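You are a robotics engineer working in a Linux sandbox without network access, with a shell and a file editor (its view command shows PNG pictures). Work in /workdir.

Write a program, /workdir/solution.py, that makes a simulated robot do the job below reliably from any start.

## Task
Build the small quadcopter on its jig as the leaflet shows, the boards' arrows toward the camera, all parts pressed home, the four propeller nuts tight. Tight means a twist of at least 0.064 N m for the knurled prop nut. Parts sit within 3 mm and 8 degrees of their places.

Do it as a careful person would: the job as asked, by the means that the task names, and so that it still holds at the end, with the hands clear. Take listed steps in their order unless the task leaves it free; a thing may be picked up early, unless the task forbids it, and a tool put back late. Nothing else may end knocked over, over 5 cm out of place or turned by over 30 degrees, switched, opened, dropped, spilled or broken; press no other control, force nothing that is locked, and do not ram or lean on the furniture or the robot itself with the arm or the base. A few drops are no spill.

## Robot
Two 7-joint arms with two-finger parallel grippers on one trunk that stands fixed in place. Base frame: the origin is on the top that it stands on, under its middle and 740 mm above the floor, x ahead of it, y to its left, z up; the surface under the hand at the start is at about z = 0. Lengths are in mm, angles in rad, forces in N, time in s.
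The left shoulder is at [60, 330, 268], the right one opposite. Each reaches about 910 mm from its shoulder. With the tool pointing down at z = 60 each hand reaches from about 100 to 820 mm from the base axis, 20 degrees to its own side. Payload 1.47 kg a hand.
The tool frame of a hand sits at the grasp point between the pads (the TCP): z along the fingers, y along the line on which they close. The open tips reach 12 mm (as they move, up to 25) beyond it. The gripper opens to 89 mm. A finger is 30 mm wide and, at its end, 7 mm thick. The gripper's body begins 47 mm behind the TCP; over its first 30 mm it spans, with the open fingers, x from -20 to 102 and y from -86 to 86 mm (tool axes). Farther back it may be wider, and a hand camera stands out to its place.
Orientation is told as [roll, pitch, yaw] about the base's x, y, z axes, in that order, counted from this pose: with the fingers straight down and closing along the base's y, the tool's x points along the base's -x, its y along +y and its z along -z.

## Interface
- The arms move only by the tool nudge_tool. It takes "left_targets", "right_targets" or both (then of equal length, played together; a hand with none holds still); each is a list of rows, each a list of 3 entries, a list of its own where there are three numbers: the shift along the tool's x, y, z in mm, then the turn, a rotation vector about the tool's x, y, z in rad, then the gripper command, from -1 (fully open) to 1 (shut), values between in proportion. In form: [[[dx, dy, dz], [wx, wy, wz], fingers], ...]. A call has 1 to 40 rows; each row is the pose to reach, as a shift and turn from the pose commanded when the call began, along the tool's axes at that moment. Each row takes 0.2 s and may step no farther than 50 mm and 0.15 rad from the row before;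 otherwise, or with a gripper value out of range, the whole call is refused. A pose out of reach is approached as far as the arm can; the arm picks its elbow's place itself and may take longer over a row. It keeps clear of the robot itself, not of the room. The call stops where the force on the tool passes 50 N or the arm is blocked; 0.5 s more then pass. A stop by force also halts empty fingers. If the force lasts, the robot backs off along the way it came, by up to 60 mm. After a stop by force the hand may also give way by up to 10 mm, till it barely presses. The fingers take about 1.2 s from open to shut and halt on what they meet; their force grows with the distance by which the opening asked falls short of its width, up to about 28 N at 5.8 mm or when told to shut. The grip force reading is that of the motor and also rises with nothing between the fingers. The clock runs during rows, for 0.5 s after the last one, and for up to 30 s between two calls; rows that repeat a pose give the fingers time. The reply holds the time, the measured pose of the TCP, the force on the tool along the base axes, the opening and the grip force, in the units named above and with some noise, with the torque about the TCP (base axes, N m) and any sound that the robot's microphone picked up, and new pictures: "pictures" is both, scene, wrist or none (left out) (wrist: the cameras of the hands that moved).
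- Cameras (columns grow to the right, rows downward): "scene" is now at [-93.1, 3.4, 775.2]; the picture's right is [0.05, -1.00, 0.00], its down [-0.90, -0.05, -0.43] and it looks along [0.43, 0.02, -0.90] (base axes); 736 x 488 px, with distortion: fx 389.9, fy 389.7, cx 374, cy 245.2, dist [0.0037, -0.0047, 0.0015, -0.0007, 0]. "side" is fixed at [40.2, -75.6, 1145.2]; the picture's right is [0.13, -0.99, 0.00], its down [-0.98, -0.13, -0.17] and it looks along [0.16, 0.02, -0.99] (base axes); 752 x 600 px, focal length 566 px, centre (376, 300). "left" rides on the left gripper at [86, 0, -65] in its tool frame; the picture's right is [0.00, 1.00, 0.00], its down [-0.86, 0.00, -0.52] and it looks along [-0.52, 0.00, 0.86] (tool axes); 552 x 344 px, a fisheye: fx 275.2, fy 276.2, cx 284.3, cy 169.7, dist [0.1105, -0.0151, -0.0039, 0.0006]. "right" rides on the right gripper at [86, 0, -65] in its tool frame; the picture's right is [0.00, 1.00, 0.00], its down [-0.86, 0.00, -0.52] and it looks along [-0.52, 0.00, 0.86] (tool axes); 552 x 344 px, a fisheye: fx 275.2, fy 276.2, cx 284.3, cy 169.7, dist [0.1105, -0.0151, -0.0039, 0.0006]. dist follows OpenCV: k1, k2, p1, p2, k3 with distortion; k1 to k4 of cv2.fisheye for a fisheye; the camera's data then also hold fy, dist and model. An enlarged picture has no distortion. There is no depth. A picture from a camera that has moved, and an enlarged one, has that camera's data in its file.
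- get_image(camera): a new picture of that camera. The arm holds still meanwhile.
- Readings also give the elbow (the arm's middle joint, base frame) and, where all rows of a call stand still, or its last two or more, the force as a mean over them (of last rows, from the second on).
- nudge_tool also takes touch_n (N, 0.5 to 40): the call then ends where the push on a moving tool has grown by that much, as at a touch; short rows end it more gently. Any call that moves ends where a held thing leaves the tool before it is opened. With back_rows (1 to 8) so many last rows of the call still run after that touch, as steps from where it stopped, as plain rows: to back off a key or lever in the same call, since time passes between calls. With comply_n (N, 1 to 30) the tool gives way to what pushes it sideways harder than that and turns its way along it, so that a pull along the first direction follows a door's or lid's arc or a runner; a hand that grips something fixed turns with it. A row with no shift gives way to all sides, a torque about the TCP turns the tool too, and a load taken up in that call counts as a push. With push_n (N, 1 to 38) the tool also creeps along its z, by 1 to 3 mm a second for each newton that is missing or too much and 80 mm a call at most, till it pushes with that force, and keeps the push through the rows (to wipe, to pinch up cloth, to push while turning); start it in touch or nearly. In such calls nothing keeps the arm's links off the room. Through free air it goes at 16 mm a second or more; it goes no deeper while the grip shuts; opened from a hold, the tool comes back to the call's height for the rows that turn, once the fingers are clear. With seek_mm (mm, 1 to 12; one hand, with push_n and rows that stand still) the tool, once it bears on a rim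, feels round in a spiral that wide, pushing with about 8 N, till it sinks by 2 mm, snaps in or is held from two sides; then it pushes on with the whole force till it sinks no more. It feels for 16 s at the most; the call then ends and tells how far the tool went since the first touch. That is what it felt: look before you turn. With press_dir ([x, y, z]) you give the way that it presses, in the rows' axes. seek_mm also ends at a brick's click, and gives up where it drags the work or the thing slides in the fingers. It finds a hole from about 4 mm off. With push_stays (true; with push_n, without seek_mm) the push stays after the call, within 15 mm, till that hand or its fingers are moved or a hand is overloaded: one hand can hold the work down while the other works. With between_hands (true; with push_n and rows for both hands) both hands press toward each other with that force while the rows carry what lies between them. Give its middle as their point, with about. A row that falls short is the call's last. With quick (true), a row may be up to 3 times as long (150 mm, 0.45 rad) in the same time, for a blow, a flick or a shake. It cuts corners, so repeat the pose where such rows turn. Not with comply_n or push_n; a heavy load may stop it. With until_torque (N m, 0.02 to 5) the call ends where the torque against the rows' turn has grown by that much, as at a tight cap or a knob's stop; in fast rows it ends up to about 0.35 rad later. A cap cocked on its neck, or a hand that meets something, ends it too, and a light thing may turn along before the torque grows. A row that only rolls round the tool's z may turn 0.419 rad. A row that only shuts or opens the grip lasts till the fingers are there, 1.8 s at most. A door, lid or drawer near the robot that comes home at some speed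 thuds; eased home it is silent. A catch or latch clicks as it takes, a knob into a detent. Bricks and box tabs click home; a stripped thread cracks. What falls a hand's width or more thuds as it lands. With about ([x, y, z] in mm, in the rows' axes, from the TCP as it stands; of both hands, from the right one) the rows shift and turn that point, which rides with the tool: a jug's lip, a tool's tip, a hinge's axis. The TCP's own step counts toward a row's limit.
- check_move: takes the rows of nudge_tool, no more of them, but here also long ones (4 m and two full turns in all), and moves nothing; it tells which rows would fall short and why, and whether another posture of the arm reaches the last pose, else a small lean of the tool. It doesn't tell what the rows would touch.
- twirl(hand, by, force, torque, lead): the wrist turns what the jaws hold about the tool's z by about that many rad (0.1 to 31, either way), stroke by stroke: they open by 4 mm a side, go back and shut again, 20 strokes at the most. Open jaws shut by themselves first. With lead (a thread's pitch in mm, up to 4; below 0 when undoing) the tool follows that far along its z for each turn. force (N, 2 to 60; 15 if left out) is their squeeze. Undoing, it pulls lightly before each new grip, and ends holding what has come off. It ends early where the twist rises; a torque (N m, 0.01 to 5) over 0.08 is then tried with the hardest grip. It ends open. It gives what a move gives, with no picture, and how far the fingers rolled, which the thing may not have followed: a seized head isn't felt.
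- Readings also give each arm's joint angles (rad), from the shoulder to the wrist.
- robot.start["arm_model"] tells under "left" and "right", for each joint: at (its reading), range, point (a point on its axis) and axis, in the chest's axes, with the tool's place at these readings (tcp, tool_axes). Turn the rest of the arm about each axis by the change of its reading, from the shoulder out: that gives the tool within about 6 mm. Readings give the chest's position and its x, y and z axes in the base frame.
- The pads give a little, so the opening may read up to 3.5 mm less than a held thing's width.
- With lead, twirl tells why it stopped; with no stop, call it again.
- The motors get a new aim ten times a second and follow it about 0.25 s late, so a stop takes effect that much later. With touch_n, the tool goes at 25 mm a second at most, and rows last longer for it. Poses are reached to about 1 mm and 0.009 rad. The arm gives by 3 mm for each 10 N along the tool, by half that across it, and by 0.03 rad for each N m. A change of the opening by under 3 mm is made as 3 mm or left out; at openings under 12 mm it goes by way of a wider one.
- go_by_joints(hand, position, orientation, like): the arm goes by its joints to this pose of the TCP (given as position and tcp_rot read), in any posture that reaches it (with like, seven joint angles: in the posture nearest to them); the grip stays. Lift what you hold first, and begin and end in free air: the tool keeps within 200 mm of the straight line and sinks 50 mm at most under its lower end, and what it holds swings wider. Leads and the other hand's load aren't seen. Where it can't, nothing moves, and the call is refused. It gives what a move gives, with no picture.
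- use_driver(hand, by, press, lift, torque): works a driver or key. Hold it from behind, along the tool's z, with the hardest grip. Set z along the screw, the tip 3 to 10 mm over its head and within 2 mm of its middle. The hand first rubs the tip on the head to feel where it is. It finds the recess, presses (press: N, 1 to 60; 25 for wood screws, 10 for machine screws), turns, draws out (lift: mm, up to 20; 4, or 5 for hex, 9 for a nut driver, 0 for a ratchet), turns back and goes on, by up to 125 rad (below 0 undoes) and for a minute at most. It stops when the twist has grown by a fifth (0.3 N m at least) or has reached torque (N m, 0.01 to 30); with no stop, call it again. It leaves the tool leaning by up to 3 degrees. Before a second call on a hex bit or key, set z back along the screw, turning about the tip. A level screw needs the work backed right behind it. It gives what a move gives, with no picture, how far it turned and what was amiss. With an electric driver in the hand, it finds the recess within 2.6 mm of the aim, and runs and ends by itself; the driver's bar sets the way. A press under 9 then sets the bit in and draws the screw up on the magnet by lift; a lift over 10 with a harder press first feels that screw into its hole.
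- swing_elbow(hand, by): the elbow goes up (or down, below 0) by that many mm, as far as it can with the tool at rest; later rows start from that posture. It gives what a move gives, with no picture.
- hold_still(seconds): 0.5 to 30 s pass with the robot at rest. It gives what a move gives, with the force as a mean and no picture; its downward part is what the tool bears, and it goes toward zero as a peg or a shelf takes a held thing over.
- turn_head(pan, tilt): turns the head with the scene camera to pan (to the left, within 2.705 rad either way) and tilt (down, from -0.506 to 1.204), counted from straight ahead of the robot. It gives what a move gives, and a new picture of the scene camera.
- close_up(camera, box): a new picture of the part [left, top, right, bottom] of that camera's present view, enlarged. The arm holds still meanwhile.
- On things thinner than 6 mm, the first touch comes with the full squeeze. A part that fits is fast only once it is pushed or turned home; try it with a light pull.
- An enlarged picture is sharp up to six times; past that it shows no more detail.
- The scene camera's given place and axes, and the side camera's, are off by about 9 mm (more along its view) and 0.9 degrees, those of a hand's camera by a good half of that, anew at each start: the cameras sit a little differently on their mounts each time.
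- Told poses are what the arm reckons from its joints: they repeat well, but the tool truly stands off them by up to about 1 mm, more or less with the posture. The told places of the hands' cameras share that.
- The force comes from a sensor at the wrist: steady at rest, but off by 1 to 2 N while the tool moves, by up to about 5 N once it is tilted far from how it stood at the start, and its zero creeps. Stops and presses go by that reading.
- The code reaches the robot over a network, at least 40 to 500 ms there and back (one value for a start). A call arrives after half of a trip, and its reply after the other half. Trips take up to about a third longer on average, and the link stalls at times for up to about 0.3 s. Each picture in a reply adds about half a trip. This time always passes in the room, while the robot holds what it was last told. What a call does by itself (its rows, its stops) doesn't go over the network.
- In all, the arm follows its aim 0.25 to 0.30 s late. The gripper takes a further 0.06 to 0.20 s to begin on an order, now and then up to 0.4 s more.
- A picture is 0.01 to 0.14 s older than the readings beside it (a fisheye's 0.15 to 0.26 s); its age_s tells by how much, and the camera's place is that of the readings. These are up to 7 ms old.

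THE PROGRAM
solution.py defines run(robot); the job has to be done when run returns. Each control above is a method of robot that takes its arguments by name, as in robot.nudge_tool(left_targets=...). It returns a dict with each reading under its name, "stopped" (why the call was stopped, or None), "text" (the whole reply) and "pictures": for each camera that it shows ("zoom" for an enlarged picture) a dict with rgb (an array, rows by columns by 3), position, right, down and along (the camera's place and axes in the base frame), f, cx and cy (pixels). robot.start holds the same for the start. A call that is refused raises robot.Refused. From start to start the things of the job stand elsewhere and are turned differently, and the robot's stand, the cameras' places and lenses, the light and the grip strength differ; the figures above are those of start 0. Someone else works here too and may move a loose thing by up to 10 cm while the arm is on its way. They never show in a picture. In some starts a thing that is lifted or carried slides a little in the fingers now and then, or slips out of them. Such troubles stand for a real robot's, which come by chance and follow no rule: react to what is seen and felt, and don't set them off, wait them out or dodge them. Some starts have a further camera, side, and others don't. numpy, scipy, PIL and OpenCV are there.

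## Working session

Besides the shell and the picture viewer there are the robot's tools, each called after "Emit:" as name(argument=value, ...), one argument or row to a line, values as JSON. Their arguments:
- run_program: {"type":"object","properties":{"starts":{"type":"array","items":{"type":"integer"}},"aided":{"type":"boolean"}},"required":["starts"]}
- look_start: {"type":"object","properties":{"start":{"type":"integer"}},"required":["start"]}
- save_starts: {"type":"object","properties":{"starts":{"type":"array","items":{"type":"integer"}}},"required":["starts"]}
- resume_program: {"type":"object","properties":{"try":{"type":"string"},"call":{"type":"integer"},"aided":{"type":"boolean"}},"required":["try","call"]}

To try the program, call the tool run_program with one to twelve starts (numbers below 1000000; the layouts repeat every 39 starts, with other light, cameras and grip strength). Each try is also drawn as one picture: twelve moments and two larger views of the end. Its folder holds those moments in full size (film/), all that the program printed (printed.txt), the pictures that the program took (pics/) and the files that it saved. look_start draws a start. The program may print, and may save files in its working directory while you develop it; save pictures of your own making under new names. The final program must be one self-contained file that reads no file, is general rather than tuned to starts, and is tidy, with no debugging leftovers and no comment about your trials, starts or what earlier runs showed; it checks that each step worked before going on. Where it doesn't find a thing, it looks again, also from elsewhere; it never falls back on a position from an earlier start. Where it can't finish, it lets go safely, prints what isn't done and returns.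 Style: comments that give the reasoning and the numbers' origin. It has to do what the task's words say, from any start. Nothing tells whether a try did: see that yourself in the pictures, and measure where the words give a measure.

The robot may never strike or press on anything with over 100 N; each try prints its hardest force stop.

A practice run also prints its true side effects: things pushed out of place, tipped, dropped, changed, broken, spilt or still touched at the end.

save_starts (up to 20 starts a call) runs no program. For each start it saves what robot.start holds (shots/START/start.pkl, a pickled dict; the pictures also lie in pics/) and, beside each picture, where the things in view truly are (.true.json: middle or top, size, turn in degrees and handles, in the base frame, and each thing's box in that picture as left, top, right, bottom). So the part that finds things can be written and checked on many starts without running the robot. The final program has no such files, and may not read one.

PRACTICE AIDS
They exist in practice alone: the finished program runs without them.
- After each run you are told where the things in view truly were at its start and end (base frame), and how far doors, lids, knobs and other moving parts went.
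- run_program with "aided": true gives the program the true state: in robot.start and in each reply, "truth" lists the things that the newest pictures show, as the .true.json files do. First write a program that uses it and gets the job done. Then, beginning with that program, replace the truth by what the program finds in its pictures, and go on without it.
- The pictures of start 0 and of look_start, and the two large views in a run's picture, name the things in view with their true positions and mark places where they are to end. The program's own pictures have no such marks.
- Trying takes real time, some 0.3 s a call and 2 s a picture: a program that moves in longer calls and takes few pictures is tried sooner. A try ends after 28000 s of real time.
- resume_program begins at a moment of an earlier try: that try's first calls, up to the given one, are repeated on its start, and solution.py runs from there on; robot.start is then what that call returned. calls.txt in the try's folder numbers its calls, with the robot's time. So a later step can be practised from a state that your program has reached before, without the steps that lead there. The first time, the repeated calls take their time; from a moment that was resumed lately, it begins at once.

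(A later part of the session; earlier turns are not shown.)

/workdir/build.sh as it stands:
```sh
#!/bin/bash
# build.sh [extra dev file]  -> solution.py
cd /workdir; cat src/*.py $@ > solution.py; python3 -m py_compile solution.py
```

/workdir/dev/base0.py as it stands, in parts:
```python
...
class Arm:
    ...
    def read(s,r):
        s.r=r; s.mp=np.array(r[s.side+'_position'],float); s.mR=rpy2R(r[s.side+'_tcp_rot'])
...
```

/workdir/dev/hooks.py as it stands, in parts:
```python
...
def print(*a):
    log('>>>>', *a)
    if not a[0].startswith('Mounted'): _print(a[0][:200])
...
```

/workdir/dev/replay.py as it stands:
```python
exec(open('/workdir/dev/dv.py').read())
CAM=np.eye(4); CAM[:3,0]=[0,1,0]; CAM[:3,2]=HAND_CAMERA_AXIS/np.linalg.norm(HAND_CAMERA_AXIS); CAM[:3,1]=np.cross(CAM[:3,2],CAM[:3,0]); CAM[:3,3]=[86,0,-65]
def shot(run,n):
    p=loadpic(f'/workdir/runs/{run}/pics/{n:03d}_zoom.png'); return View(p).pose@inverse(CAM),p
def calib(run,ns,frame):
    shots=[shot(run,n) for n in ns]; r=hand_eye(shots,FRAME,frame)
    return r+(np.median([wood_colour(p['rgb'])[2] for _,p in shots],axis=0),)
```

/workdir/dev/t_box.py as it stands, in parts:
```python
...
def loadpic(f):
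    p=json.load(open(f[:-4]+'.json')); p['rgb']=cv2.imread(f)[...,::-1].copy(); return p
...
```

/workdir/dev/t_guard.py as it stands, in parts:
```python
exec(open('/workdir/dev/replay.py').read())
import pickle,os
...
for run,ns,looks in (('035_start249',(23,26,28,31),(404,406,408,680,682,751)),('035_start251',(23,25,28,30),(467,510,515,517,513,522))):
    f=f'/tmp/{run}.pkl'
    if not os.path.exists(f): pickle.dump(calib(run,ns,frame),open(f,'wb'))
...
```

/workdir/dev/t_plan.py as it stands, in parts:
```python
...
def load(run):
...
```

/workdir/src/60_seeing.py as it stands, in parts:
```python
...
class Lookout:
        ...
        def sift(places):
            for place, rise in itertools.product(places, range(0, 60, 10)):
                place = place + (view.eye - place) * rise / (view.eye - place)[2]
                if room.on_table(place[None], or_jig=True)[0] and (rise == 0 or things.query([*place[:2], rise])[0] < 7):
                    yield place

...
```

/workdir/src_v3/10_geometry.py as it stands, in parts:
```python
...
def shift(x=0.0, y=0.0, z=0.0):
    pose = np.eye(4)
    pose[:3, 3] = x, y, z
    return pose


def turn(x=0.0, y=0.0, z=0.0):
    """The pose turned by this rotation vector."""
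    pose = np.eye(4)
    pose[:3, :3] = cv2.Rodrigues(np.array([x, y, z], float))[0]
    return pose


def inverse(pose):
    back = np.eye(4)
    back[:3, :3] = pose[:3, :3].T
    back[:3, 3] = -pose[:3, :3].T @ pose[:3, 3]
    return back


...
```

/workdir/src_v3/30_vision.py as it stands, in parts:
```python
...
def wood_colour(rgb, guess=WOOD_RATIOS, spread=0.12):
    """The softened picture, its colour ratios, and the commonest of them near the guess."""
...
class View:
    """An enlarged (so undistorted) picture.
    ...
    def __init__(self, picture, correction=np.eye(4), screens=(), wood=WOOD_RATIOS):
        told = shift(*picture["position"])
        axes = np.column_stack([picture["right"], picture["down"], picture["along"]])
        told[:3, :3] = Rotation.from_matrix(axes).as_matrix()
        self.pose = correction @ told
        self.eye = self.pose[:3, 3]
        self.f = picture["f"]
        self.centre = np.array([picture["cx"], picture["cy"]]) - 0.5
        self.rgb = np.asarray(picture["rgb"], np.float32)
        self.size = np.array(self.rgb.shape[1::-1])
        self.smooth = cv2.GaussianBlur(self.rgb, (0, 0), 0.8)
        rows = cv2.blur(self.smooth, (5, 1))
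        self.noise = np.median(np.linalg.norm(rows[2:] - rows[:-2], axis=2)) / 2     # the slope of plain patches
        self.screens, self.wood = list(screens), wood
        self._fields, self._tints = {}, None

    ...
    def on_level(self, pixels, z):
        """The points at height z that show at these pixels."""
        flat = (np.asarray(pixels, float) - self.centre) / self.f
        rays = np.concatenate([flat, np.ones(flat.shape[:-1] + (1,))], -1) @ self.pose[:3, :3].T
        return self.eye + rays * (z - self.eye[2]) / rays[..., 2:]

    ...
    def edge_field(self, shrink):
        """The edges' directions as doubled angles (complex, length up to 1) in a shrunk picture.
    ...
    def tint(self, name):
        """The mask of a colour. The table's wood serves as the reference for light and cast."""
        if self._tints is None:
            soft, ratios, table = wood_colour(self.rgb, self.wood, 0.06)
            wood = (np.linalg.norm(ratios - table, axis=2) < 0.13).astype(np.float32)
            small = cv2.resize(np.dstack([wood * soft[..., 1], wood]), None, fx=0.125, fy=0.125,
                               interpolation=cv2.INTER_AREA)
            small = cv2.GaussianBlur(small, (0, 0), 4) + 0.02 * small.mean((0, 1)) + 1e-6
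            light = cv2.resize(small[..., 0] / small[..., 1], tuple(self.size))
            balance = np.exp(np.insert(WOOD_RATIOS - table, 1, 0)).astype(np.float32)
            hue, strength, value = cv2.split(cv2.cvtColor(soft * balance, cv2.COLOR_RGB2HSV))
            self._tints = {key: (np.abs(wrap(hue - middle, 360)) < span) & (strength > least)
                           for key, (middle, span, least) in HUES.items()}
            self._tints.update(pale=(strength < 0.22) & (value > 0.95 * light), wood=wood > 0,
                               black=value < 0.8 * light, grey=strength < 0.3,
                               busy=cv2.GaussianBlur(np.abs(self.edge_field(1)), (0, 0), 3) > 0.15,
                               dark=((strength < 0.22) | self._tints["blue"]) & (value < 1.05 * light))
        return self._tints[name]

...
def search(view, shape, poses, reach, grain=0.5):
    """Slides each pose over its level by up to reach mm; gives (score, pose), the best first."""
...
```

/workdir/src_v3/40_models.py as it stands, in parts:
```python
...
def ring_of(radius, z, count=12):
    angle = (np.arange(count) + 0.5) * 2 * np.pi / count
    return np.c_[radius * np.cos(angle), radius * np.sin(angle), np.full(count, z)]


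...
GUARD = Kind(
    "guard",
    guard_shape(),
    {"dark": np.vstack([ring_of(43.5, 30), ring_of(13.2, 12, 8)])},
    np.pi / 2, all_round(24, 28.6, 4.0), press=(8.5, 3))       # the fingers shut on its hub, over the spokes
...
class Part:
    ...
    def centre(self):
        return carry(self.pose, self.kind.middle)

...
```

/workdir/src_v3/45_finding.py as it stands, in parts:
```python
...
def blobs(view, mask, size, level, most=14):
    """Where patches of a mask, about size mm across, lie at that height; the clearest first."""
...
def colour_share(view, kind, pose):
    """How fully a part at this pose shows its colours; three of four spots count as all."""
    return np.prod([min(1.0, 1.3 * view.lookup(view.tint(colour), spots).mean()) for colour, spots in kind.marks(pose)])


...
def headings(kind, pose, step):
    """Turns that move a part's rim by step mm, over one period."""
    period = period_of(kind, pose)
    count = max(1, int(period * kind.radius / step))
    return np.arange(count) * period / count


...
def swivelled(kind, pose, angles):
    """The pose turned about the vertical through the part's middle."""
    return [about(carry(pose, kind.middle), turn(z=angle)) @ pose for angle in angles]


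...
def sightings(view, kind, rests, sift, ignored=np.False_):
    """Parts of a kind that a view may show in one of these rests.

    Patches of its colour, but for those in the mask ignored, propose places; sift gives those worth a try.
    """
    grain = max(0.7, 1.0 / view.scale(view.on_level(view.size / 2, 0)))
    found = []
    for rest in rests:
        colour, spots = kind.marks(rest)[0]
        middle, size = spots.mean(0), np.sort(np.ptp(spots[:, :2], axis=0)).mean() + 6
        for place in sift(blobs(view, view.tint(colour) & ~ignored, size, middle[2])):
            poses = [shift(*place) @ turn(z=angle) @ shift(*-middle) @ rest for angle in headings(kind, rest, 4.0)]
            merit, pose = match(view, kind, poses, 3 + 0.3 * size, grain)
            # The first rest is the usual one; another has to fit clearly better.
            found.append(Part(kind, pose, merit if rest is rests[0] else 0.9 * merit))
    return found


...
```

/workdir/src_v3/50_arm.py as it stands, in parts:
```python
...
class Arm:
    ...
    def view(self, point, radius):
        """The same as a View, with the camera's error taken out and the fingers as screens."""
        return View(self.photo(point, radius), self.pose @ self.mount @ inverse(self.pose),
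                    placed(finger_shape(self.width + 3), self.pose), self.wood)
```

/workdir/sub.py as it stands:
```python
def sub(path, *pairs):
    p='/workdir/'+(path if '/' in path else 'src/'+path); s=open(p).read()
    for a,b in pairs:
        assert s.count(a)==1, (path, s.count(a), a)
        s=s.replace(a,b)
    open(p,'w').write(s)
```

View /workdir/v/mm.png

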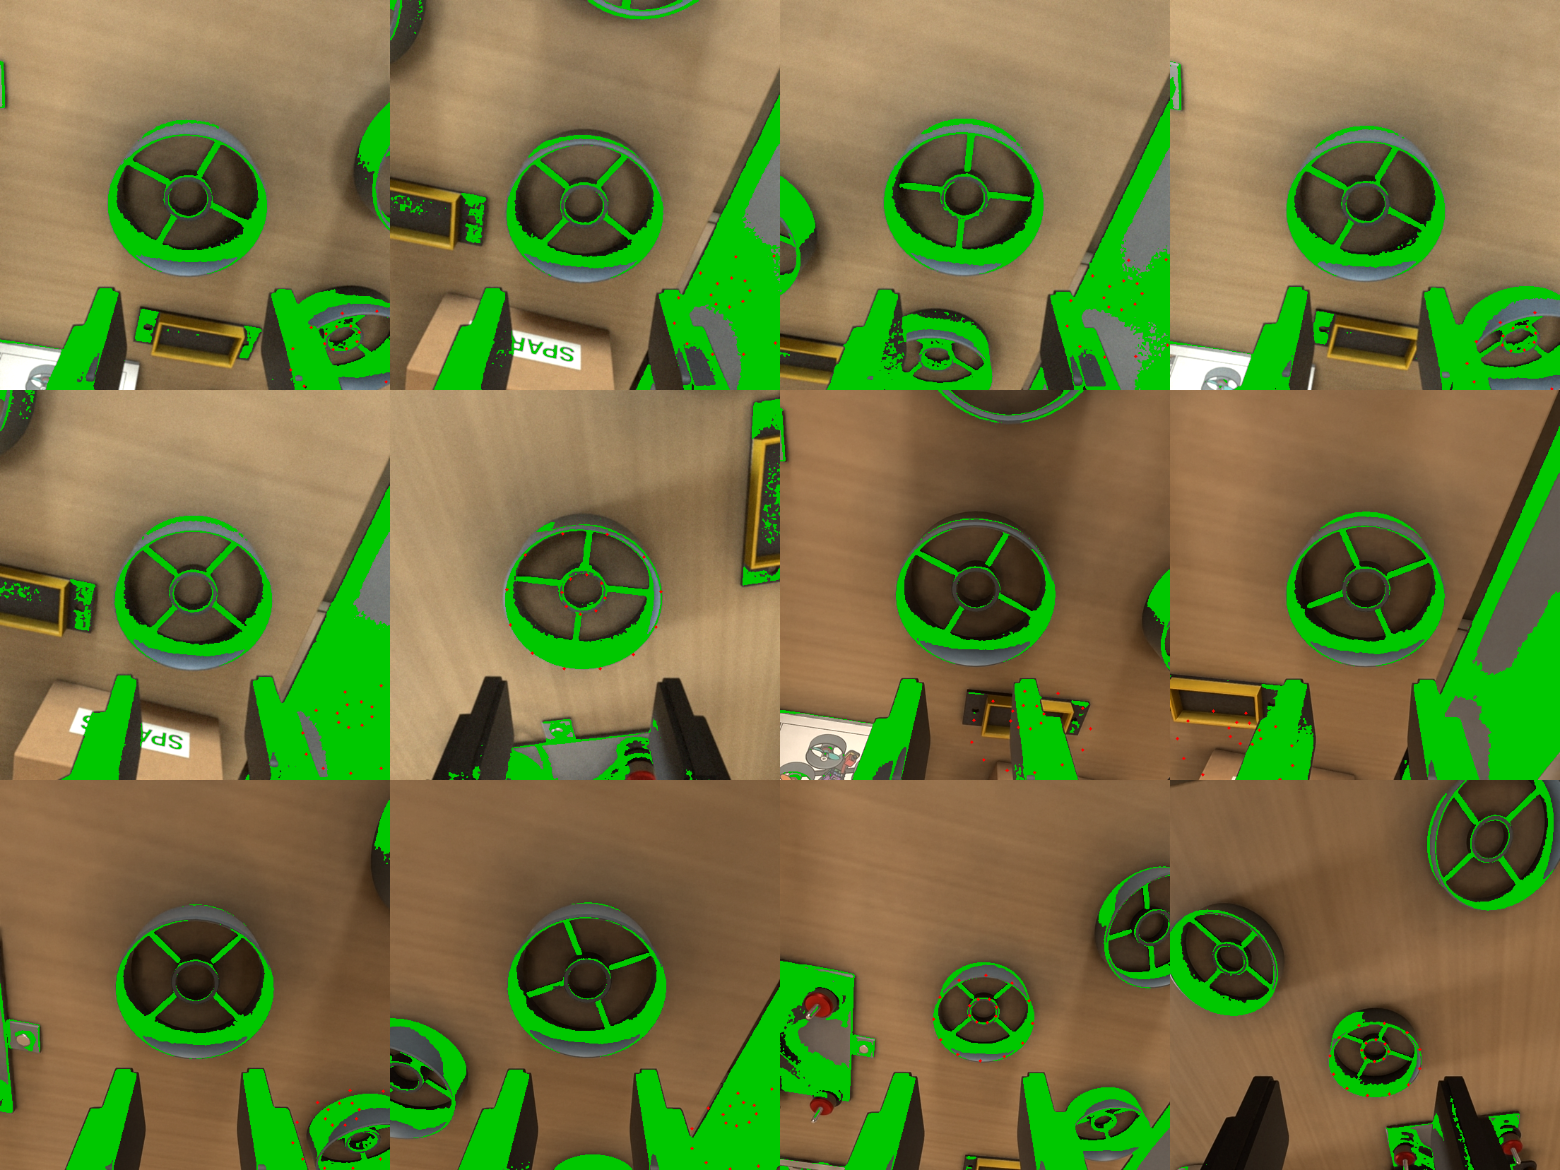

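```bash
cd /workdir && export OMP_NUM_THREADS=1 OPENBLAS_NUM_THREADS=1 && grep -n '"dark"' src/*.py; sed -n 1,60p src/40_models.py; cat > dev/t_guard2.py <<'EOF'
exec(open('/workdir/dev/replay.py').read())
import pickle,os,json,glob,sys,re
src=open('/workdir/src/30_vision.py').read()
def with_bound(k):
    g=dict(globals()); exec(src.replace('value < 1.05 * light',f'value < {k} * light'),g); return g['View']
VIEWS={k:with_bound(k) for k in (1.05,1.5,2.0,3.0)}
for run in sys.argv[1:]:
    js={int(os.path.basename(f).split('_')[0]):json.load(open(f)) for f in glob.glob(f'/workdir/runs/{run}/pics/*zoom.json')}
    ns=[n for n in sorted(js) if 215<js[n]['position'][2]<235][:4]
    frame=shift(*((344.5,13.2) if run.endswith('237') else (393.7,263.5)),21.4)@turn(z=np.radians(167.3))
    f=f'/tmp/{run}.pkl'
    if not os.path.exists(f): pickle.dump(calib(run,ns,frame),open(f,'wb'))
    mount,fr,wood=pickle.load(open(f,'rb'))
    for n in sorted(js):
        if not(195<js[n]['position'][2]<205 and js[n]['f']<700 and 250<n<800): continue
        tool,p=shot(run,n); v=View(p,tool@mount@inverse(tool),wood=wood)
        c=v.on_level(v.size/2,15); poses=[shift(*c[:2])@turn(z=a) for a in headings(GUARD,np.eye(4),4)]
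        s,pose=search(v,GUARD.shape,poses,16,.6)[0]
        s,pose=search(v,GUARD.shape,swivelled(GUARD,pose,np.arange(-4,5)*.5/44),2,.3)[0]
        if s>.3: print(run[-3:],n,'edge %.2f'%s,*['%.2f'%colour_share(V(p,tool@mount@inverse(tool),wood=wood),GUARD,pose) for V in VIEWS.values()],flush=True)
EOF
(timeout 250 python3 dev/t_guard2.py 035_start249 035_start235 035_start239 035_start244 035_start266 > /tmp/a.txt 2>&1 &) ; timeout 250 python3 dev/t_guard2.py 035_start251 035_start245 035_start265 035_start237 035_start255 > /tmp/b.txt 2>&1; sleep 8; cat /tmp/a.txt /tmp/b.txt
```

```text
src/40_models.py:154:    {"dark": np.vstack([ring_of(43.5, 30), ring_of(13.2, 12, 8)])},
src/40_models.py:168:    lying={"dark": grid_of((-45, -27, -9, 9, 27, 45), (-11, 11), [0])})
src/40_models.py:172:    {"pale": grid_of((-20, -10, 0, 10, 20), (-10, 10), [23]), "dark": grid_of((-27, 27), (-9, 0, 9), [23])},
# ---------------------------------------------------------------------------------------------
# The kit, as measured in enlarged pictures. The frame's origin is the middle of its top face,
# x toward the camera's pocket. A part's origin is the middle of its underside, as it is mounted.
# ---------------------------------------------------------------------------------------------

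MOTORS = [(60.0 * a, 66.0 * b) for a, b in CORNERS]
STACK_PINS = [(15.25 * a, 15.25 * b) for a, b in CORNERS]
STANDOFFS = (40.0, 0.0), (-40.0, 0.0)
FRAME_HEIGHT = 21.4                 # of the frame's top face above the table
PLATE_HEIGHT = 8.7                  # of the jig's plate and of the rack's
PEG_HEIGHT = 15.4                   # of the propellers on their rack


def frame_shape():
    shape = [box(23.7, 23.7, 0, 7, (66, 0), 1.08, "tbsh"),              # camera pocket
             box(16.7, 22.7, 0, 7, (-60, 0), 1.08, "tbsh"),             # receiver pocket
             cylinder(13.5, 0, 13.2, (-88, 0), 8, "bs"),                # antenna socket
             cylinder(12.66, 12.2, 14, (-88, 0), 9.45, "th")]
    for at in MOTORS:
        shape += [cylinder(31, -3, 0, at, edges="t"), cylinder(23, 3, 14.3, at, edges="ts"),
                  cylinder(20, 13.3, 16, at, edges="t"), cylinder(5, 16, 32.5, at, edges="s"),
                  cylinder(3, 32, 34, at, edges="t")]
    for at in STACK_PINS:
        shape += [cylinder(6, 0, 2.4, at, edges="t"), cylinder(3, 2.4, 31.5, at, edges="s"),
                  cylinder(1.6, 31, 33, at, edges="t")]
    for at in STANDOFFS:
        shape += [cylinder(7.5, 0, 36.2, at), cylinder(5, 36.2, 42.5, at, edges="s"),
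                  cylinder(3, 42, 44, at, edges="t")]
    return shape


def jig_shape():
    """The frame's plates and the jig under them. They only serve as obstacles."""
    shape = [box(156, 168, -FRAME_HEIGHT, -13), box(24, 212, -FRAME_HEIGHT, -13),
             box(180, 29, -4, 0, (-9, 0)), box(42, 42, -4, 0)]
    shape += [box(178, 15, -4, 0).moved(turn(z=np.arctan2(y, x))) for x, y in MOTORS[:2]]
    return shape + [cylinder(31, -13, 0, at) for at in MOTORS]


def board_shape():
    shape = [box(38, 38, 3.9, 5.4, edges="n")]
    return shape + [cylinder(7.5, 0, 9, at, 3.7, "nh") for at in STACK_PINS]


def guard_shape():
    """The wall flares toward its upper rim."""
    shape = [cylinder(86, 0, 26, bore=82.3, edges="b"), cylinder(88.3, 26, 30, bore=86, edges="th"),
             cylinder(82.5, 0, 0.1, bore=82.3, edges="h"), cylinder(28.6, 0, 12, bore=24.1, edges="tbh")]
    spoke = box(27, 3.75, 0, 3, (27.7, 0), edges="t")
    return shape + [spoke.moved(turn(z=i * np.pi / 2)) for i in range(4)]


def ring_of(radius, z, count=12):
    angle = (np.arange(count) + 0.5) * 2 * np.pi / count
    return np.c_[radius * np.cos(angle), radius * np.sin(angle), np.full(count, z)]


def grid_of(xs, ys, zs):
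    return np.array(list(itertools.product(xs, ys, zs)), float)

249 404 edge 0.70 0.45 1.00 1.00 1.00
249 406 edge 0.73 0.39 1.00 1.00 1.00
249 408 edge 0.69 0.59 1.00 1.00 1.00
249 443 edge 0.77 0.39 1.00 1.00 1.00
249 483 edge 0.77 0.39 1.00 1.00 1.00
249 541 edge 0.77 0.39 1.00 1.00 1.00
249 599 edge 0.77 0.59 1.00 1.00 1.00
249 659 edge 0.60 0.45 1.00 1.00 1.00
249 680 edge 0.70 0.45 1.00 1.00 1.00
249 682 edge 0.70 0.39 1.00 1.00 1.00
249 690 edge 0.63 0.45 1.00 1.00 1.00
249 751 edge 0.74 0.65 1.00 1.00 1.00
235 413 edge 0.75 0.59 1.00 1.00 1.00
235 445 edge 0.75 0.72 1.00 1.00 1.00
235 492 edge 0.72 0.59 1.00 1.00 1.00
235 551 edge 0.73 0.72 1.00 1.00 1.00
239 295 edge 0.76 0.52 1.00 1.00 1.00
239 329 edge 0.77 0.52 1.00 1.00 1.00
239 376 edge 0.74 0.59 1.00 1.00 1.00
239 429 edge 0.77 0.59 1.00 1.00 1.00
244 433 edge 0.79 1.00 1.00 1.00 1.00
244 467 edge 0.83 0.65 1.00 1.00 1.00
244 490 edge 0.82 0.98 1.00 1.00 1.00
244 538 edge 0.80 0.98 1.00 1.00 1.00
244 594 edge 0.80 0.72 1.00 1.00 1.00
266 290 edge 0.78 0.78 1.00 1.00 1.00
266 333 edge 0.78 0.98 1.00 1.00 1.00
266 381 edge 0.79 1.00 1.00 1.00 1.00
266 446 edge 0.76 1.00 1.00 1.00 1.00
251 467 edge 0.76 0.45 1.00 1.00 1.00
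251 510 edge 0.73 0.39 1.00 1.00 1.00
251 515 edge 0.77 0.45 1.00 1.00 1.00
251 517 edge 0.76 0.39 1.00 1.00 1.00
245 309 edge 0.77 0.59 1.00 1.00 1.00
245 343 edge 0.76 0.59 1.00 1.00 1.00
245 391 edge 0.77 0.65 1.00 1.00 1.00
245 452 edge 0.80 0.78 1.00 1.00 1.00
265 280 edge 0.80 0.72 1.00 1.00 1.00
265 324 edge 0.77 0.78 1.00 1.00 1.00
265 370 edge 0.76 0.78 1.00 1.00 1.00
265 418 edge 0.79 0.85 1.00 1.00 1.00
237 561 edge 0.76 0.78 1.00 1.00 1.00
237 596 edge 0.78 0.65 1.00 1.00 1.00
237 669 edge 0.62 0.26 0.72 0.72 0.72
Traceback (most recent call last):
  File "/workdir/dev/t_guard2.py", line 12, in <module>
    if not os.path.exists(f): pickle.dump(calib(run,ns,frame),open(f,'wb'))
                                          ~~~~~^^^^^^^^^^^^^^
  File "<string>", line 7, in calib
TypeError: unsupported operand type(s) for +: 'NoneType' and 'tuple'
```

```bash
cd /workdir && export OMP_NUM_THREADS=1 OPENBLAS_NUM_THREADS=1 && cat > dev/t_guard3.py <<'EOF'
exec(open('/workdir/dev/replay.py').read())
import pickle,os,json,glob,sys,re
src=open('/workdir/src/30_vision.py').read()
def with_bound(k):
    g=dict(globals()); exec(src.replace('value < 1.05 * light',f'value < {k} * light'),g); return g['View']
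VIEWS={k:with_bound(k) for k in (1.05,1.5)}
for run in sys.argv[1:]:
    js={int(os.path.basename(f).split('_')[0]):json.load(open(f)) for f in glob.glob(f'/workdir/runs/{run}/pics/*zoom.json')}
    ns=[n for n in sorted(js) if js[n]['position'][2]>700][1:10]
    wood=wood_colour(loadpic(sorted(glob.glob(f'/workdir/runs/{run}/pics/0*_scene.png'))[1])['rgb'])[2]
    pics=[loadpic(f'/workdir/runs/{run}/pics/{n:03d}_zoom.png') for n in ns]
    # hand pictures with the radius of a look round, whatever they are aimed at
    hands=[n for n in sorted(js) if 195<js[n]['position'][2]<290 and js[n]['f']<700 and n>32][::2][:14]
    for k,V in VIEWS.items():
        found=[]
        for p in pics: found+=sightings(V(p,wood=wood),GUARD,GUARD.rests,lambda pl:pl[(pl[:,0]>-50)&(pl[:,0]<700)&(abs(pl[:,1]-100)<650)])
        keep=[]
        for q in sorted(found,key=lambda q:-q.merit):
            if all(np.linalg.norm(q.centre()-o.centre())>40 for o in keep): keep.append(q)
        print(run[-3:],k,'scene',*['(%d,%d)%.2f'%(*q.centre()[:2],q.merit) for q in keep[:7]],flush=True)
        found=[]
        hw=np.median([wood_colour(loadpic(f'/workdir/runs/{run}/pics/{n:03d}_zoom.png')['rgb'])[2] for n in hands[:4]],axis=0)
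        for n in hands: found+=sightings(V(loadpic(f'/workdir/runs/{run}/pics/{n:03d}_zoom.png'),wood=hw),GUARD,GUARD.rests,lambda pl:pl[(pl[:,0]>-50)&(pl[:,0]<700)&(abs(pl[:,1]-100)<650)])
        keep=[]
        for q in sorted(found,key=lambda q:-q.merit):
            if all(np.linalg.norm(q.centre()-o.centre())>40 for o in keep): keep.append(q)
        print(run[-3:],k,'hand ',*['(%d,%d)%.2f'%(*q.centre()[:2],q.merit) for q in keep[:7]],flush=True)
EOF
(timeout 200 python3 dev/t_guard3.py 035_start249 035_start235 035_start239 035_start263 > /tmp/a.txt 2>&1 &) ; timeout 200 python3 dev/t_guard3.py 035_start251 035_start245 035_start237 035_start255 > /tmp/b.txt 2>&1; sleep 8; cat /tmp/a.txt /tmp/b.txt
```

```text
249 1.05 scene (489,487)0.74 (610,610)0.72 (200,388)0.51 (467,635)0.45 (359,329)0.25 (356,286)0.20 (-6,18)0.15
249 1.05 hand  (207,367)0.50 (479,463)0.41 (587,583)0.33 (619,168)0.17 (354,224)0.17 (542,697)0.15 (360,291)0.12
249 1.5 scene (489,487)0.74 (610,610)0.72 (467,635)0.46 (359,329)0.25 (675,286)0.19 (610,171)0.19 (376,203)0.18
249 1.5 hand  (479,464)0.61 (206,368)0.60 (594,588)0.50 (629,264)0.23 (619,168)0.17 (354,224)0.17 (542,697)0.15
235 1.05 scene (492,428)0.83 (496,593)0.74 (355,265)0.19 (599,155)0.17 (2,-3)0.16 (658,663)0.16 (358,465)0.15
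235 1.05 hand  (365,481)0.48 (285,599)0.40 (368,347)0.37 (304,224)0.22 (436,166)0.21 (17,226)0.16 (564,697)0.15
235 1.5 scene (492,428)0.83 (496,593)0.75 (599,156)0.19 (355,265)0.19 (199,-372)0.18 (623,289)0.18 (314,-420)0.16
235 1.5 hand  (285,599)0.56 (365,481)0.48 (437,170)0.43 (368,347)0.37 (304,224)0.22 (17,226)0.16 (564,697)0.15
239 1.05 scene (451,432)0.80 (557,638)0.79 (374,332)0.20 (516,730)0.17 (608,167)0.16 (1,10)0.15 (49,13)0.15
239 1.05 hand  (369,597)0.36 (215,508)0.31 (444,424)0.30 (442,296)0.16 (494,716)0.16 (202,-166)0.13 (409,209)0.12
239 1.5 scene (451,432)0.80 (373,333)0.30 (608,167)0.21 (617,264)0.18 (514,730)0.17 (447,220)0.16 (1,10)0.15
239 1.5 hand  (369,597)0.38 (215,509)0.37 (444,424)0.33 (553,627)0.29 (631,282)0.19 (437,296)0.18 (494,717)0.17
263 1.05 scene (399,319)0.75 (211,324)0.58 (-10,1)0.19 (639,722)0.15 (35,-5)0.14 (554,12)0.12 (640,508)0.12
263 1.05 hand  (225,318)0.68 (17,1)0.13 (366,96)0.11 (205,-242)0.10 (669,-19)0.10 (674,222)0.10 (344,164)0.08
263 1.5 scene (399,319)0.77 (211,324)0.74 (301,179)0.20 (-10,1)0.19 (582,128)0.17 (621,-102)0.17 (561,54)0.16
263 1.5 hand  (225,318)0.68 (17,1)0.13 (670,-19)0.11 (674,222)0.10 (366,93)0.09 (323,142)0.09 (354,185)0.09
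251 1.05 scene (485,471)0.76 (356,328)0.22 (359,489)0.22 (-5,21)0.17 (500,713)0.15 (598,162)0.13 (642,275)0.12
251 1.05 hand  (366,482)0.58 (290,616)0.30 (520,510)0.25 (-20,-4)0.16 (360,320)0.16 (567,597)0.12 (348,205)0.10
251 1.5 scene (486,472)0.77 (359,488)0.27 (344,320)0.24 (643,274)0.19 (206,-372)0.18 (-5,21)0.18 (495,711)0.18
251 1.5 hand  (291,611)0.73 (367,477)0.63 (519,620)0.36 (491,460)0.32 (520,510)0.25 (377,346)0.19 (-20,-4)0.18
245 1.05 scene (436,447)0.73 (520,585)0.64 (335,269)0.25 (511,688)0.21 (678,646)0.17 (676,201)0.16 (-24,-3)0.16
245 1.05 hand  (273,453)0.57 (306,633)0.47 (467,280)0.39 (360,319)0.33 (547,600)0.25 (347,277)0.16 (344,234)0.12
245 1.5 scene (436,447)0.73 (520,585)0.64 (337,270)0.25 (511,688)0.21 (56,316)0.20 (676,201)0.19 (175,-375)0.18
245 1.5 hand  (273,453)0.57 (307,634)0.51 (467,280)0.38 (547,599)0.35 (360,319)0.33 (358,222)0.16 (347,277)0.16
237 1.05 scene (391,207)0.76 (492,338)0.75 (216,190)0.70 (276,340)0.59 (-7,-14)0.18 (383,-2)0.17 (560,-195)0.13
237 1.05 hand  (214,210)0.53 (494,358)0.25 (316,-12)0.24 (398,214)0.23 (421,-17)0.18 (266,-47)0.18 (326,93)0.17
237 1.5 scene (276,340)0.83 (391,207)0.78 (216,190)0.76 (492,338)0.75 (666,-235)0.18 (3,-13)0.17 (315,-60)0.17
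237 1.5 hand  (216,210)0.72 (314,96)0.36 (494,358)0.26 (316,-12)0.24 (398,214)0.23 (266,-47)0.20 (421,-17)0.18
255 1.05 scene (256,255)0.79 (398,288)0.78 (494,420)0.78 (251,406)0.29 (11,-11)0.17 (464,511)0.15 (343,90)0.13
255 1.05 hand  (239,260)0.71 (389,294)0.65 (304,34)0.17 (348,15)0.11 (257,23)0.11 (362,119)0.11 (569,-60)0.08
255 1.5 scene (397,288)0.82 (256,255)0.79 (252,407)0.37 (580,66)0.17 (14,-10)0.17 (488,-16)0.17 (565,-51)0.17
255 1.5 hand  (239,260)0.71 (389,294)0.68 (304,34)0.17 (348,15)0.11 (257,23)0.11 (359,132)0.11 (569,-60)0.08
```

```bash
cd /workdir && python3 - <<'EOF'
from sub import sub
sub('30_vision.py',
('''            self._tints.update(pale=(strength < 0.22) & (value > 0.95 * light), wood=wood > 0,
                               black=value < 0.8 * light, grey=strength < 0.3,
                               busy=cv2.GaussianBlur(np.abs(self.edge_field(1)), (0, 0), 3) > 0.15,
                               dark=((strength < 0.22) | self._tints["blue"]) & (value < 1.05 * light))
''','''            # A guard is slate: the wood in it lies in shadow, so its lit rim counts as brighter than dark.
            cool = (strength < 0.22) | self._tints["blue"]
            self._tints.update(pale=(strength < 0.22) & (value > 0.95 * light), wood=wood > 0,
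                               black=value < 0.8 * light, grey=strength < 0.3,
                               busy=cv2.GaussianBlur(np.abs(self.edge_field(1)), (0, 0), 3) > 0.15,
                               dark=cool & (value < 1.05 * light), slate=cool & (value < 1.5 * light))
'''))
sub('40_models.py',('{"dark": np.vstack([ring_of(43.5, 30)','{"slate": np.vstack([ring_of(43.5, 30)'))
sub('45_finding.py',
('''        for place in sift(blobs(view, view.tint(colour) & ~ignored, size, middle[2])):
''','''        # Beside something grey, only the dark parts of a guard stand out.
        masks = [view.tint(name) & ~ignored for name in ((colour, "dark") if kind is GUARD else (colour,))]
        for place in sift(np.vstack([blobs(view, mask, size, middle[2]) for mask in masks])):
'''))
EOF
sed -n 60,110p src/40_models.py; grep -n "colours\b\|\.lying\|marks(" src/*.py; sed -n 462,484p runs/035_start249/calls.txt | awk '{printf "%s %s %s | ", $1,$2,$4}'; echo;  sed -n 518,540p runs/035_start249/calls.txt | awk '{printf "%s %s %s | ", $1,$2,$4}'; echo; sed -n 572,594p runs/035_start249/calls.txt | awk '{printf "%s %s %s | ", $1,$2,$4}'; echo;  sed -n 632,655p runs/035_start249/calls.txt | awk '{printf "%s %s %s | ", $1,$2,$4}'; grep -n "def glide" -A45 src/50_arm.py; ls runs/035_start249/film
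```

```text
class Kind:
    """A kind of part.

    colours: names of colours, each with the points where it shows; the first is the plainest.
    lying: the same for when it lies any other way, if they differ.
    rests: the poses in which it is laid out, the usual one first.
    period: the turn about its z after which it looks the same; 0 if it is round.
    sides: (turn about its z, width, height of the fingertips) for each way to close the fingers on it.
    press: if it snaps in, the heights of the fingertips where they shut and where they press it.
    """

    def __init__(self, name, shape, colours, period, sides, press=None, rests=(np.eye(4),), lying=None):
        self.name, self.shape, self.colours, self.rests, self.period = name, shape, colours, rests, period
        self.sides, self.press, self.lying = sides, press, lying or colours
        self.cloud = cloud_of(shape)
        self.middle = (self.cloud.min(0) + self.cloud.max(0)) / 2
        self.radius = np.hypot(*((self.cloud - self.middle) @ rests[0][:2, :3].T).T).max()

    def marks(self, pose):
        """Its colours with the points where they show at this pose."""
        return [(colour, carry(pose, spots))
                for colour, spots in (self.lying if lean(pose) > 0.3 else self.colours).items()]

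    def lowest(self, pose):
        return carry(pose, self.cloud)[:, 2].min()

    def grounded(self, pose):
        """The pose with the same turn that stands on the table, with the middle over the origin."""
        return shift(*-carry(pose, self.middle)[:2], -self.lowest(pose)) @ pose

    def faces(self):
        """The poses in which it may come to lie; what is over 40 mm tall topples."""
        poses = map(self.grounded, self.attitudes(np.pi / 2))
        return [pose for pose in poses if carry(pose, self.cloud)[:, 2].max() < 40]

    def attitudes(self, step):
        """Its turns from upright to upside down, about step rad apart, but for turns about the vertical."""
        for tilt in np.arange(0, 3.15, step):
            count = max(1, 4 * round(np.pi / 2 * np.sin(tilt) / step))
            for spin in range(max(1, round(count * self.period / 2 / np.pi))):
                yield turn(y=tilt) @ turn(z=spin * 2 * np.pi / count)


def all_round(ways, width, tips, first=0.0):
    return [(first + way * 2 * np.pi / ways, width, tips) for way in range(ways)]


def board(name, colour):
    """The colour shows best along the edges, between the grommets."""
src/30_vision.py:90:        colours = cv2.remap(self.smooth, grid, None, cv2.INTER_LINEAR,
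src/30_vision.py:92:        return colours.reshape(where.shape[:-1] + (3,))
src/40_models.py:65:    colours: names of colours, each with the points where it shows; the first is the plainest.
src/40_models.py:73:    def __init__(self, name, shape, colours, period, sides, press=None, rests=(np.eye(4),), lying=None):
src/40_models.py:74:        self.name, self.shape, self.colours, self.rests, self.period = name, shape, colours, rests, period
src/40_models.py:75:        self.sides, self.press, self.lying = sides, press, lying or colours
src/40_models.py:80:    def marks(self, pose):
src/40_models.py:81:        """Its colours with the points where they show at this pose."""
src/40_models.py:83:                for colour, spots in (self.lying if lean(pose) > 0.3 else self.colours).items()]
src/45_finding.py:18:    """How fully a part at this pose shows its colours; three of four spots count as all."""
src/45_finding.py:19:    return np.prod([min(1.0, 1.3 * view.lookup(view.tint(colour), spots).mean()) for colour, spots in kind.marks(pose)])
src/45_finding.py:61:        colour, spots = kind.marks(rest)[0]
src/45_finding.py:130:    colours = np.array([view.sample(view.project(carry(pose @ turn(z=i * np.pi / 2), spots))) for i in range(4)])
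src/45_finding.py:131:    light = np.log(colours.min(2) + 10)
src/45_finding.py:142:    def colours(*spots):
src/45_finding.py:148:        red, green, blue = colours(range(-4, 5), range(-7, 8), [18.3]).T
src/45_finding.py:152:        label, bands = (np.median(colours((-x, x), range(-12, 13, 3), [23])) for x in (21, 27))
src/45_finding.py:163:    weight = view.lookup(view.tint(*kind.colours), carry(pose, points)).sum(1)
src/45_finding.py:193:                   for colour, spots in kind.lying.items()] for view in views]
src/45_finding.py:253:        head = kind.colours["green"].mean(0)
src/55_room.py:107:        """Points on what is known and shares a colour with this kind. Plain colours show on everything."""
src/55_room.py:108:        hues = set(kind.lying) & set(HUES)
src/55_room.py:110:        clouds += [part.cloud() for part in self.mounted if not hues or hues & set(part.kind.colours)]
src/55_room.py:113:            if part.merit > SURE_MERIT and (not hues or hues & set(part.kind.colours))])
462 769.3 check_move | 463 769.9 check_move | 464 770.5 check_move | 465 770.9 check_move | 466 771.2 check_move | 467 771.5 check_move | 468 773.9 go_by_joints | 469 775.4 nudge_tool | 470 775.7 check_move | 471 777.1 nudge_tool | 472 777.5 close_up | 473 778.9 nudge_tool | 474 782.4 nudge_tool | 475 784.0 nudge_tool | 476 785.5 nudge_tool | 477 786.9 nudge_tool | 478 788.9 go_by_joints | 479 793.2 nudge_tool | 480 794.3 nudge_tool | 481 795.7 nudge_tool | 482 797.8 go_by_joints | 483 801.9 nudge_tool | 484 802.2 close_up | 
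518 836.2 check_move | 519 836.8 check_move | 520 837.5 check_move | 521 838.2 check_move | 522 838.5 check_move | 523 838.9 check_move | 524 839.2 check_move | 525 841.3 go_by_joints | 526 842.8 nudge_tool | 527 843.1 check_move | 528 844.6 nudge_tool | 529 844.9 close_up | 530 846.4 nudge_tool | 531 849.9 nudge_tool | 532 851.5 nudge_tool | 533 853.0 nudge_tool | 534 854.4 nudge_tool | 535 856.7 go_by_joints | 536 860.9 nudge_tool | 537 862.0 nudge_tool | 538 863.6 nudge_tool | 539 865.9 go_by_joints | 540 870.0 nudge_tool | 
572 901.7 check_move | 573 902.0 check_move | 574 902.4 check_move | 575 902.7 check_move | 576 903.3 check_move | 577 903.6 check_move | 578 903.9 check_move | 579 904.2 check_move | 580 905.2 check_move | 581 905.5 check_move | 582 905.9 check_move | 583 906.2 check_move | 584 928.2 go_by_joints | 585 929.7 nudge_tool | 586 930.0 check_move | 587 931.4 nudge_tool | 588 931.8 close_up | 589 933.3 nudge_tool | 590 936.8 nudge_tool | 591 938.4 nudge_tool | 592 939.9 nudge_tool | 593 941.4 nudge_tool | 594 943.8 go_by_joints | 
632 1038.7 go_by_joints | 633 1040.1 nudge_tool | 634 1043.4 go_by_joints | 635 1046.7 go_by_joints | 636 1047.0 close_up | 637 1049.1 nudge_tool | 638 1049.4 close_up | 639 1050.3 close_up | 640 1082.1 go_by_joints | 641 1085.2 go_by_joints | 642 1088.5 go_by_joints | 643 1091.0 go_by_joints | 644 1094.1 go_by_joints | 645 1095.2 nudge_tool | 646 1095.5 check_move | 647 1097.2 nudge_tool | 648 1097.5 close_up | 649 1098.9 nudge_tool | 650 1102.3 nudge_tool | 651 1104.0 nudge_tool | 652 1105.5 nudge_tool | 653 1107.1 nudge_tool | 654 1110.6 go_by_joints | 655 1113.6 nudge_tool | 169:    def glide(self, *poses, opening=None, pace=45.0, **options):
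170-        """Moves in straight lines. Tells whether the last pose was reached."""
171-        if opening is not None:
172-            self.opening = opening
173-        self.note(self.robot.nudge_tool(**self._line(poses, pace), **options))
174-        return self._arrived(poses[-1])
175-
176-    def set_opening(self, opening):
177-        self.glide(self.aim, opening=opening)
178-        return self.width
179-
180-    def lowest(self):
181-        """The height of the fingers' lowest corner."""
182-        return carry(self.aim, hand_model(round(self.opening), round(self.opening))[1])[:, 2].min()
183-
184-    def twirl(self, **options):
185-        """Turns what is between the fingers. Tells whether its twist ended that."""
186-        self.note(self.robot.twirl(hand=self.side, **options))
187-        self.aim, self.opening = self.pose, self.width
188-        return "twist" in (self.reply["stopped"] or "")
189-
190-    def swing(self, pose, q):
191-        """Goes by the joints into posture q. Tells whether it got there.
192-
193-        Where turning all joints evenly would lead the tool 200 mm off the straight line, or 50 mm
194-        under it, the robot takes a way of its own, blind to the room. So a wide arc is halved.
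195-        """
196-        halfway = self.kin.forward((self.q + q) / 2)[0]
197-        if np.linalg.norm((halfway - (self.pose + pose) / 2)[:3, 3] * [1, 1, 3]) > 120:
198-            return self.swing(halfway, (self.q + q) / 2) and self.swing(pose, q)
199-        angles = Rotation.from_matrix((pose @ FINGERS_DOWN)[:3, :3]).as_euler("xyz")
200-        try:
201-            self.note(self.robot.go_by_joints(hand=self.side, position=pose[:3, 3].tolist(),
202-                                              orientation=angles.tolist(), like=q.tolist()))
203-        except self.robot.Refused:
204-            return False
205-        return self._arrived(pose)
206-
207-    def photo(self, point, radius):
208-        """An enlarged picture from the hand camera of what lies within radius of a point."""
209-        lens = self.lens
210-        ray = carry(inverse(self.pose @ self.mount @ HAND_CAMERA), point)
211-        ray = np.array([ray[1], ray @ np.cross(HAND_CAMERA_AXIS, [0, 1, 0]), ray @ HAND_CAMERA_AXIS])
212-        angle = np.arctan2(np.hypot(*ray[:2]), ray[2])
213-        bent = angle * (1 + sum(k * angle ** (2 * i + 2) for i, k in enumerate(lens["dist"])))
214-        middle = np.array([lens["cx"], lens["cy"]]) + lens["f"] * bent * unit(ray[:2])
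00_0s.png
01_69s.png
02_146s.png
03_235s.png
04_361s.png
05_560s.png
06_852s.png
07_1082s.png
08_1335s.png
09_1658s.png
10_2191s.png
11_2701s.png
```

```bash
cd /workdir && export OMP_NUM_THREADS=1 OPENBLAS_NUM_THREADS=1 && sed -n 178,262p src/45_finding.py && ./build.sh && python3 -m py_compile solution.py && sed -i "s/VIEWS={k:with_bound(k) for k in (1.05,1.5)}/VIEWS={0:View}/" dev/t_guard3.py && (timeout 100 python3 dev/t_guard3.py 035_start249 035_start239 > /tmp/a.txt 2>&1 &) ; timeout 100 python3 dev/t_guard3.py 035_start251 035_start237 > /tmp/b.txt 2>&1; sleep 5; cat /tmp/a.txt /tmp/b.txt; diff solution.py v/solution_plain_035.py
```

```text
            return True
    return False


def fallen_pose(part, views):
    """The fit of a part that lies anyhow within 27 mm of its place, from three views or more.

    All its turns are tried coarsely and the best ones finely. Most parts look much alike from
    several sides, so the winner is also tried turned by quarters. One that the hand has set down
    most likely faces the way it was left.
    """
    kind, place = part.kind, part.centre()

    def colourfulness(pose):
        shares = [[min(1.0, 1.3 * view.lookup(view.tint(colour), carry(pose, spots)).mean())
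                   for colour, spots in kind.lying.items()] for view in views]
        return 0.25 + 0.75 * np.prod(shares, axis=1).mean()

    def best_of(poses, reach, grain):
        found = search_in_space(views, kind.shape, poses, carry(poses[0], kind.middle), reach, grain)
        return [pose for score, pose in sorted(found, key=lambda entry: -entry[0] * colourfulness(entry[1]))]

    def fitted(pose, height=3.0, tilt=0.1):
        return refine(views, kind.shape, pose, (3, 3, height, tilt, tilt, 0.1), shift(*carry(pose, kind.middle)),
                      reaches=(3, 2.5, 2, 1.5, 1, 0.6, 0.4))

    def worth(fit):
        marks = [mark for mark in (top_mark(view, kind, fit.pose) for view in views) if mark is not None]
        as_left = part.set_down and fit.pose[:3, 2] @ part.pose[:3, 2] > 0.8
        return (np.sqrt(fit.share * fit.hits) * colourfulness(fit.pose) * (kind.lowest(fit.pose) > -4)
                * (0.85 + 0.15 * np.clip(max(marks, default=1), 0, 2)) * (1 + 0.2 * as_left))

    def flat(pose):
        """The fit with the nearest face level, and on the table or a plate if it is near one."""
        up = pose[:3, np.abs(pose[2, :3]).argmax()]
        axis = np.cross(up * np.sign(up[2]), [0, 0, 1])
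        pose = about(carry(pose, kind.middle), turn(*unit(axis) * np.arcsin(np.linalg.norm(axis)))) @ pose
        drop = min(kind.lowest(pose), kind.lowest(pose) - PLATE_HEIGHT, key=abs)
        return fitted(shift(z=-drop) @ pose, 0.01, 0.002) if abs(drop) < 2.5 else fitted(pose, tilt=0.002)

    step, grain = np.pi / (12 if kind.radius < 40 else 18), 0.6 + kind.radius / 60
    poses = [shift(*place) @ turn(z=angle) @ attitude @ shift(*-kind.middle)
             for attitude in kind.attitudes(step) for angle in headings(kind, attitude, step * kind.radius)]
    fits = []
    for pose in best_of(poses, 27, grain)[:10]:
        near = [about(carry(pose, kind.middle), turn(*by)) @ pose for by in grid_of(*[(-0.09, 0, 0.09)] * 3)]
        fits.append(fitted(best_of(near, 4 * grain, grain / 2)[0]))
    best = max(fits, key=worth).pose
    fits += [fitted(best @ about(kind.middle * [0, 0, 1], turn(*quarters)))
             for quarters in Rotation.create_group("O").as_rotvec()]
    fits.sort(key=worth, reverse=True)
    # Lying flat is the rule; a tilted pose has to fit clearly better.
    lying_flat = max((flat(fit.pose) for fit in fits[:8]), key=worth)
    fit = fits[0] if worth(fits[0]) > 1.1 * worth(lying_flat) else lying_flat
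    # Of the turns about its z that look alike, the one with x lowest is taken, as in the usual rests.
    spins = np.arange(0, 6.28, kind.period or 0.01)
    return fit._replace(pose=min((fit.pose @ turn(z=spin) for spin in spins), key=lambda pose: pose[2, 0]))


def measure(part, views):
    """Refines a loose part's pose from close views. Tells whether it is known well enough now."""
    kind, view = part.kind, views[-1]
    if part.fallen:
        if len(views) < 3:
            return False
        fit = fallen_pose(part, views)
        # Chance likenesses stay under 0.46. True parts reach 0.67 and more, the hub of a propeller 0.58.
        if fit.share < (0.5 if kind in PROPELLERS else 0.58):
            return False
        part.pose = along_blades(view, kind, fit.pose) if kind in PROPELLERS else fit.pose
        if kind in BOARDS and not part.is_lying():
            part.pose = part.pose @ max((arrow_turn(view, part.pose) for view in views), key=lambda entry: entry[0])[1]
        return True
    if kind is ANTENNA:
        # It may lie with an end on something; two views tell its height and slope.
        head = kind.colours["green"].mean(0)
        level = shift(*carry(part.pose, head)) @ turn(z=np.arctan2(part.pose[1, 2], part.pose[0, 2]))
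        fits = []
        for rest in kind.rests:
            start = level @ shift(*-carry(rest, head)[:2], -level[2, 3]) @ rest
            pose = locate(view, kind, swivelled(kind, start, np.arange(-3, 4) * 0.07), 10)[1]
            fits.append(refine(views, kind.shape, pose, (0.5, 3, 3, 0.05, 0.08, 0.001) * np.array([6, 1, 1, 1, 1, 1]),
                               pose @ shift(z=33), reaches=(3, 2, 1.5, 1, 0.6, 0.4)))
        fit = max(fits, key=lambda fit: fit.share)
        part.pose = fit.pose
249 0 scene (489,487)0.74 (610,610)0.72 (200,388)0.54 (467,635)0.46 (359,329)0.25 (356,286)0.20 (675,286)0.19
249 0 hand  (479,464)0.61 (207,367)0.60 (594,588)0.50 (629,264)0.23 (619,168)0.17 (354,224)0.17 (542,697)0.15
239 0 scene (451,432)0.80 (557,638)0.79 (373,333)0.30 (608,167)0.21 (617,264)0.18 (514,730)0.17 (447,220)0.16
239 0 hand  (369,597)0.38 (215,509)0.37 (444,424)0.33 (553,627)0.29 (631,282)0.19 (437,296)0.18 (494,717)0.17
251 0 scene (486,472)0.77 (359,488)0.27 (344,320)0.24 (643,274)0.19 (206,-372)0.18 (-5,21)0.18 (495,711)0.18
251 0 hand  (291,611)0.73 (368,477)0.70 (519,620)0.36 (491,460)0.32 (520,510)0.25 (377,346)0.19 (-20,-4)0.18
237 0 scene (276,340)0.83 (391,207)0.78 (216,190)0.76 (492,338)0.75 (666,-235)0.18 (-7,-14)0.18 (383,-2)0.17
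237 0 hand  (216,210)0.72 (314,96)0.36 (494,358)0.26 (316,-12)0.24 (398,214)0.23 (266,-47)0.20 (421,-17)0.18
352,353d351
<             # A guard is slate: the wood in it lies in shadow, so its lit rim counts as brighter than dark.
<             cool = (strength < 0.22) | self._tints["blue"]
357c355
<                                dark=cool & (value < 1.05 * light), slate=cool & (value < 1.5 * light))
---
>                                dark=((strength < 0.22) | self._tints["blue"]) & (value < 1.05 * light))
653c651
<     {"slate": np.vstack([ring_of(43.5, 30), ring_of(13.2, 12, 8)])},
---
>     {"dark": np.vstack([ring_of(43.5, 30), ring_of(13.2, 12, 8)])},
810,812c808
<         # Beside something grey, only the dark parts of a guard stand out.
<         masks = [view.tint(name) & ~ignored for name in ((colour, "dark") if kind is GUARD else (colour,))]
<         for place in sift(np.vstack([blobs(view, mask, size, middle[2]) for mask in masks])):
---
>         for place in sift(blobs(view, view.tint(colour) & ~ignored, size, middle[2])):
```

```bash
cd /workdir && python3 - <<'EOF'
from sub import sub
sub('30_vision.py',("# A guard is slate: the wood in it lies in shadow, so its lit rim counts as brighter than dark.",
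"# A guard is slate. Its lit rim can be half as bright again as the shadowed wood in and round it."))
EOF
./build.sh && python3 -m py_compile solution.py && cp solution.py v/solution_plain_036.py && grep -c "development hooks" solution.py
```

```text
0
```

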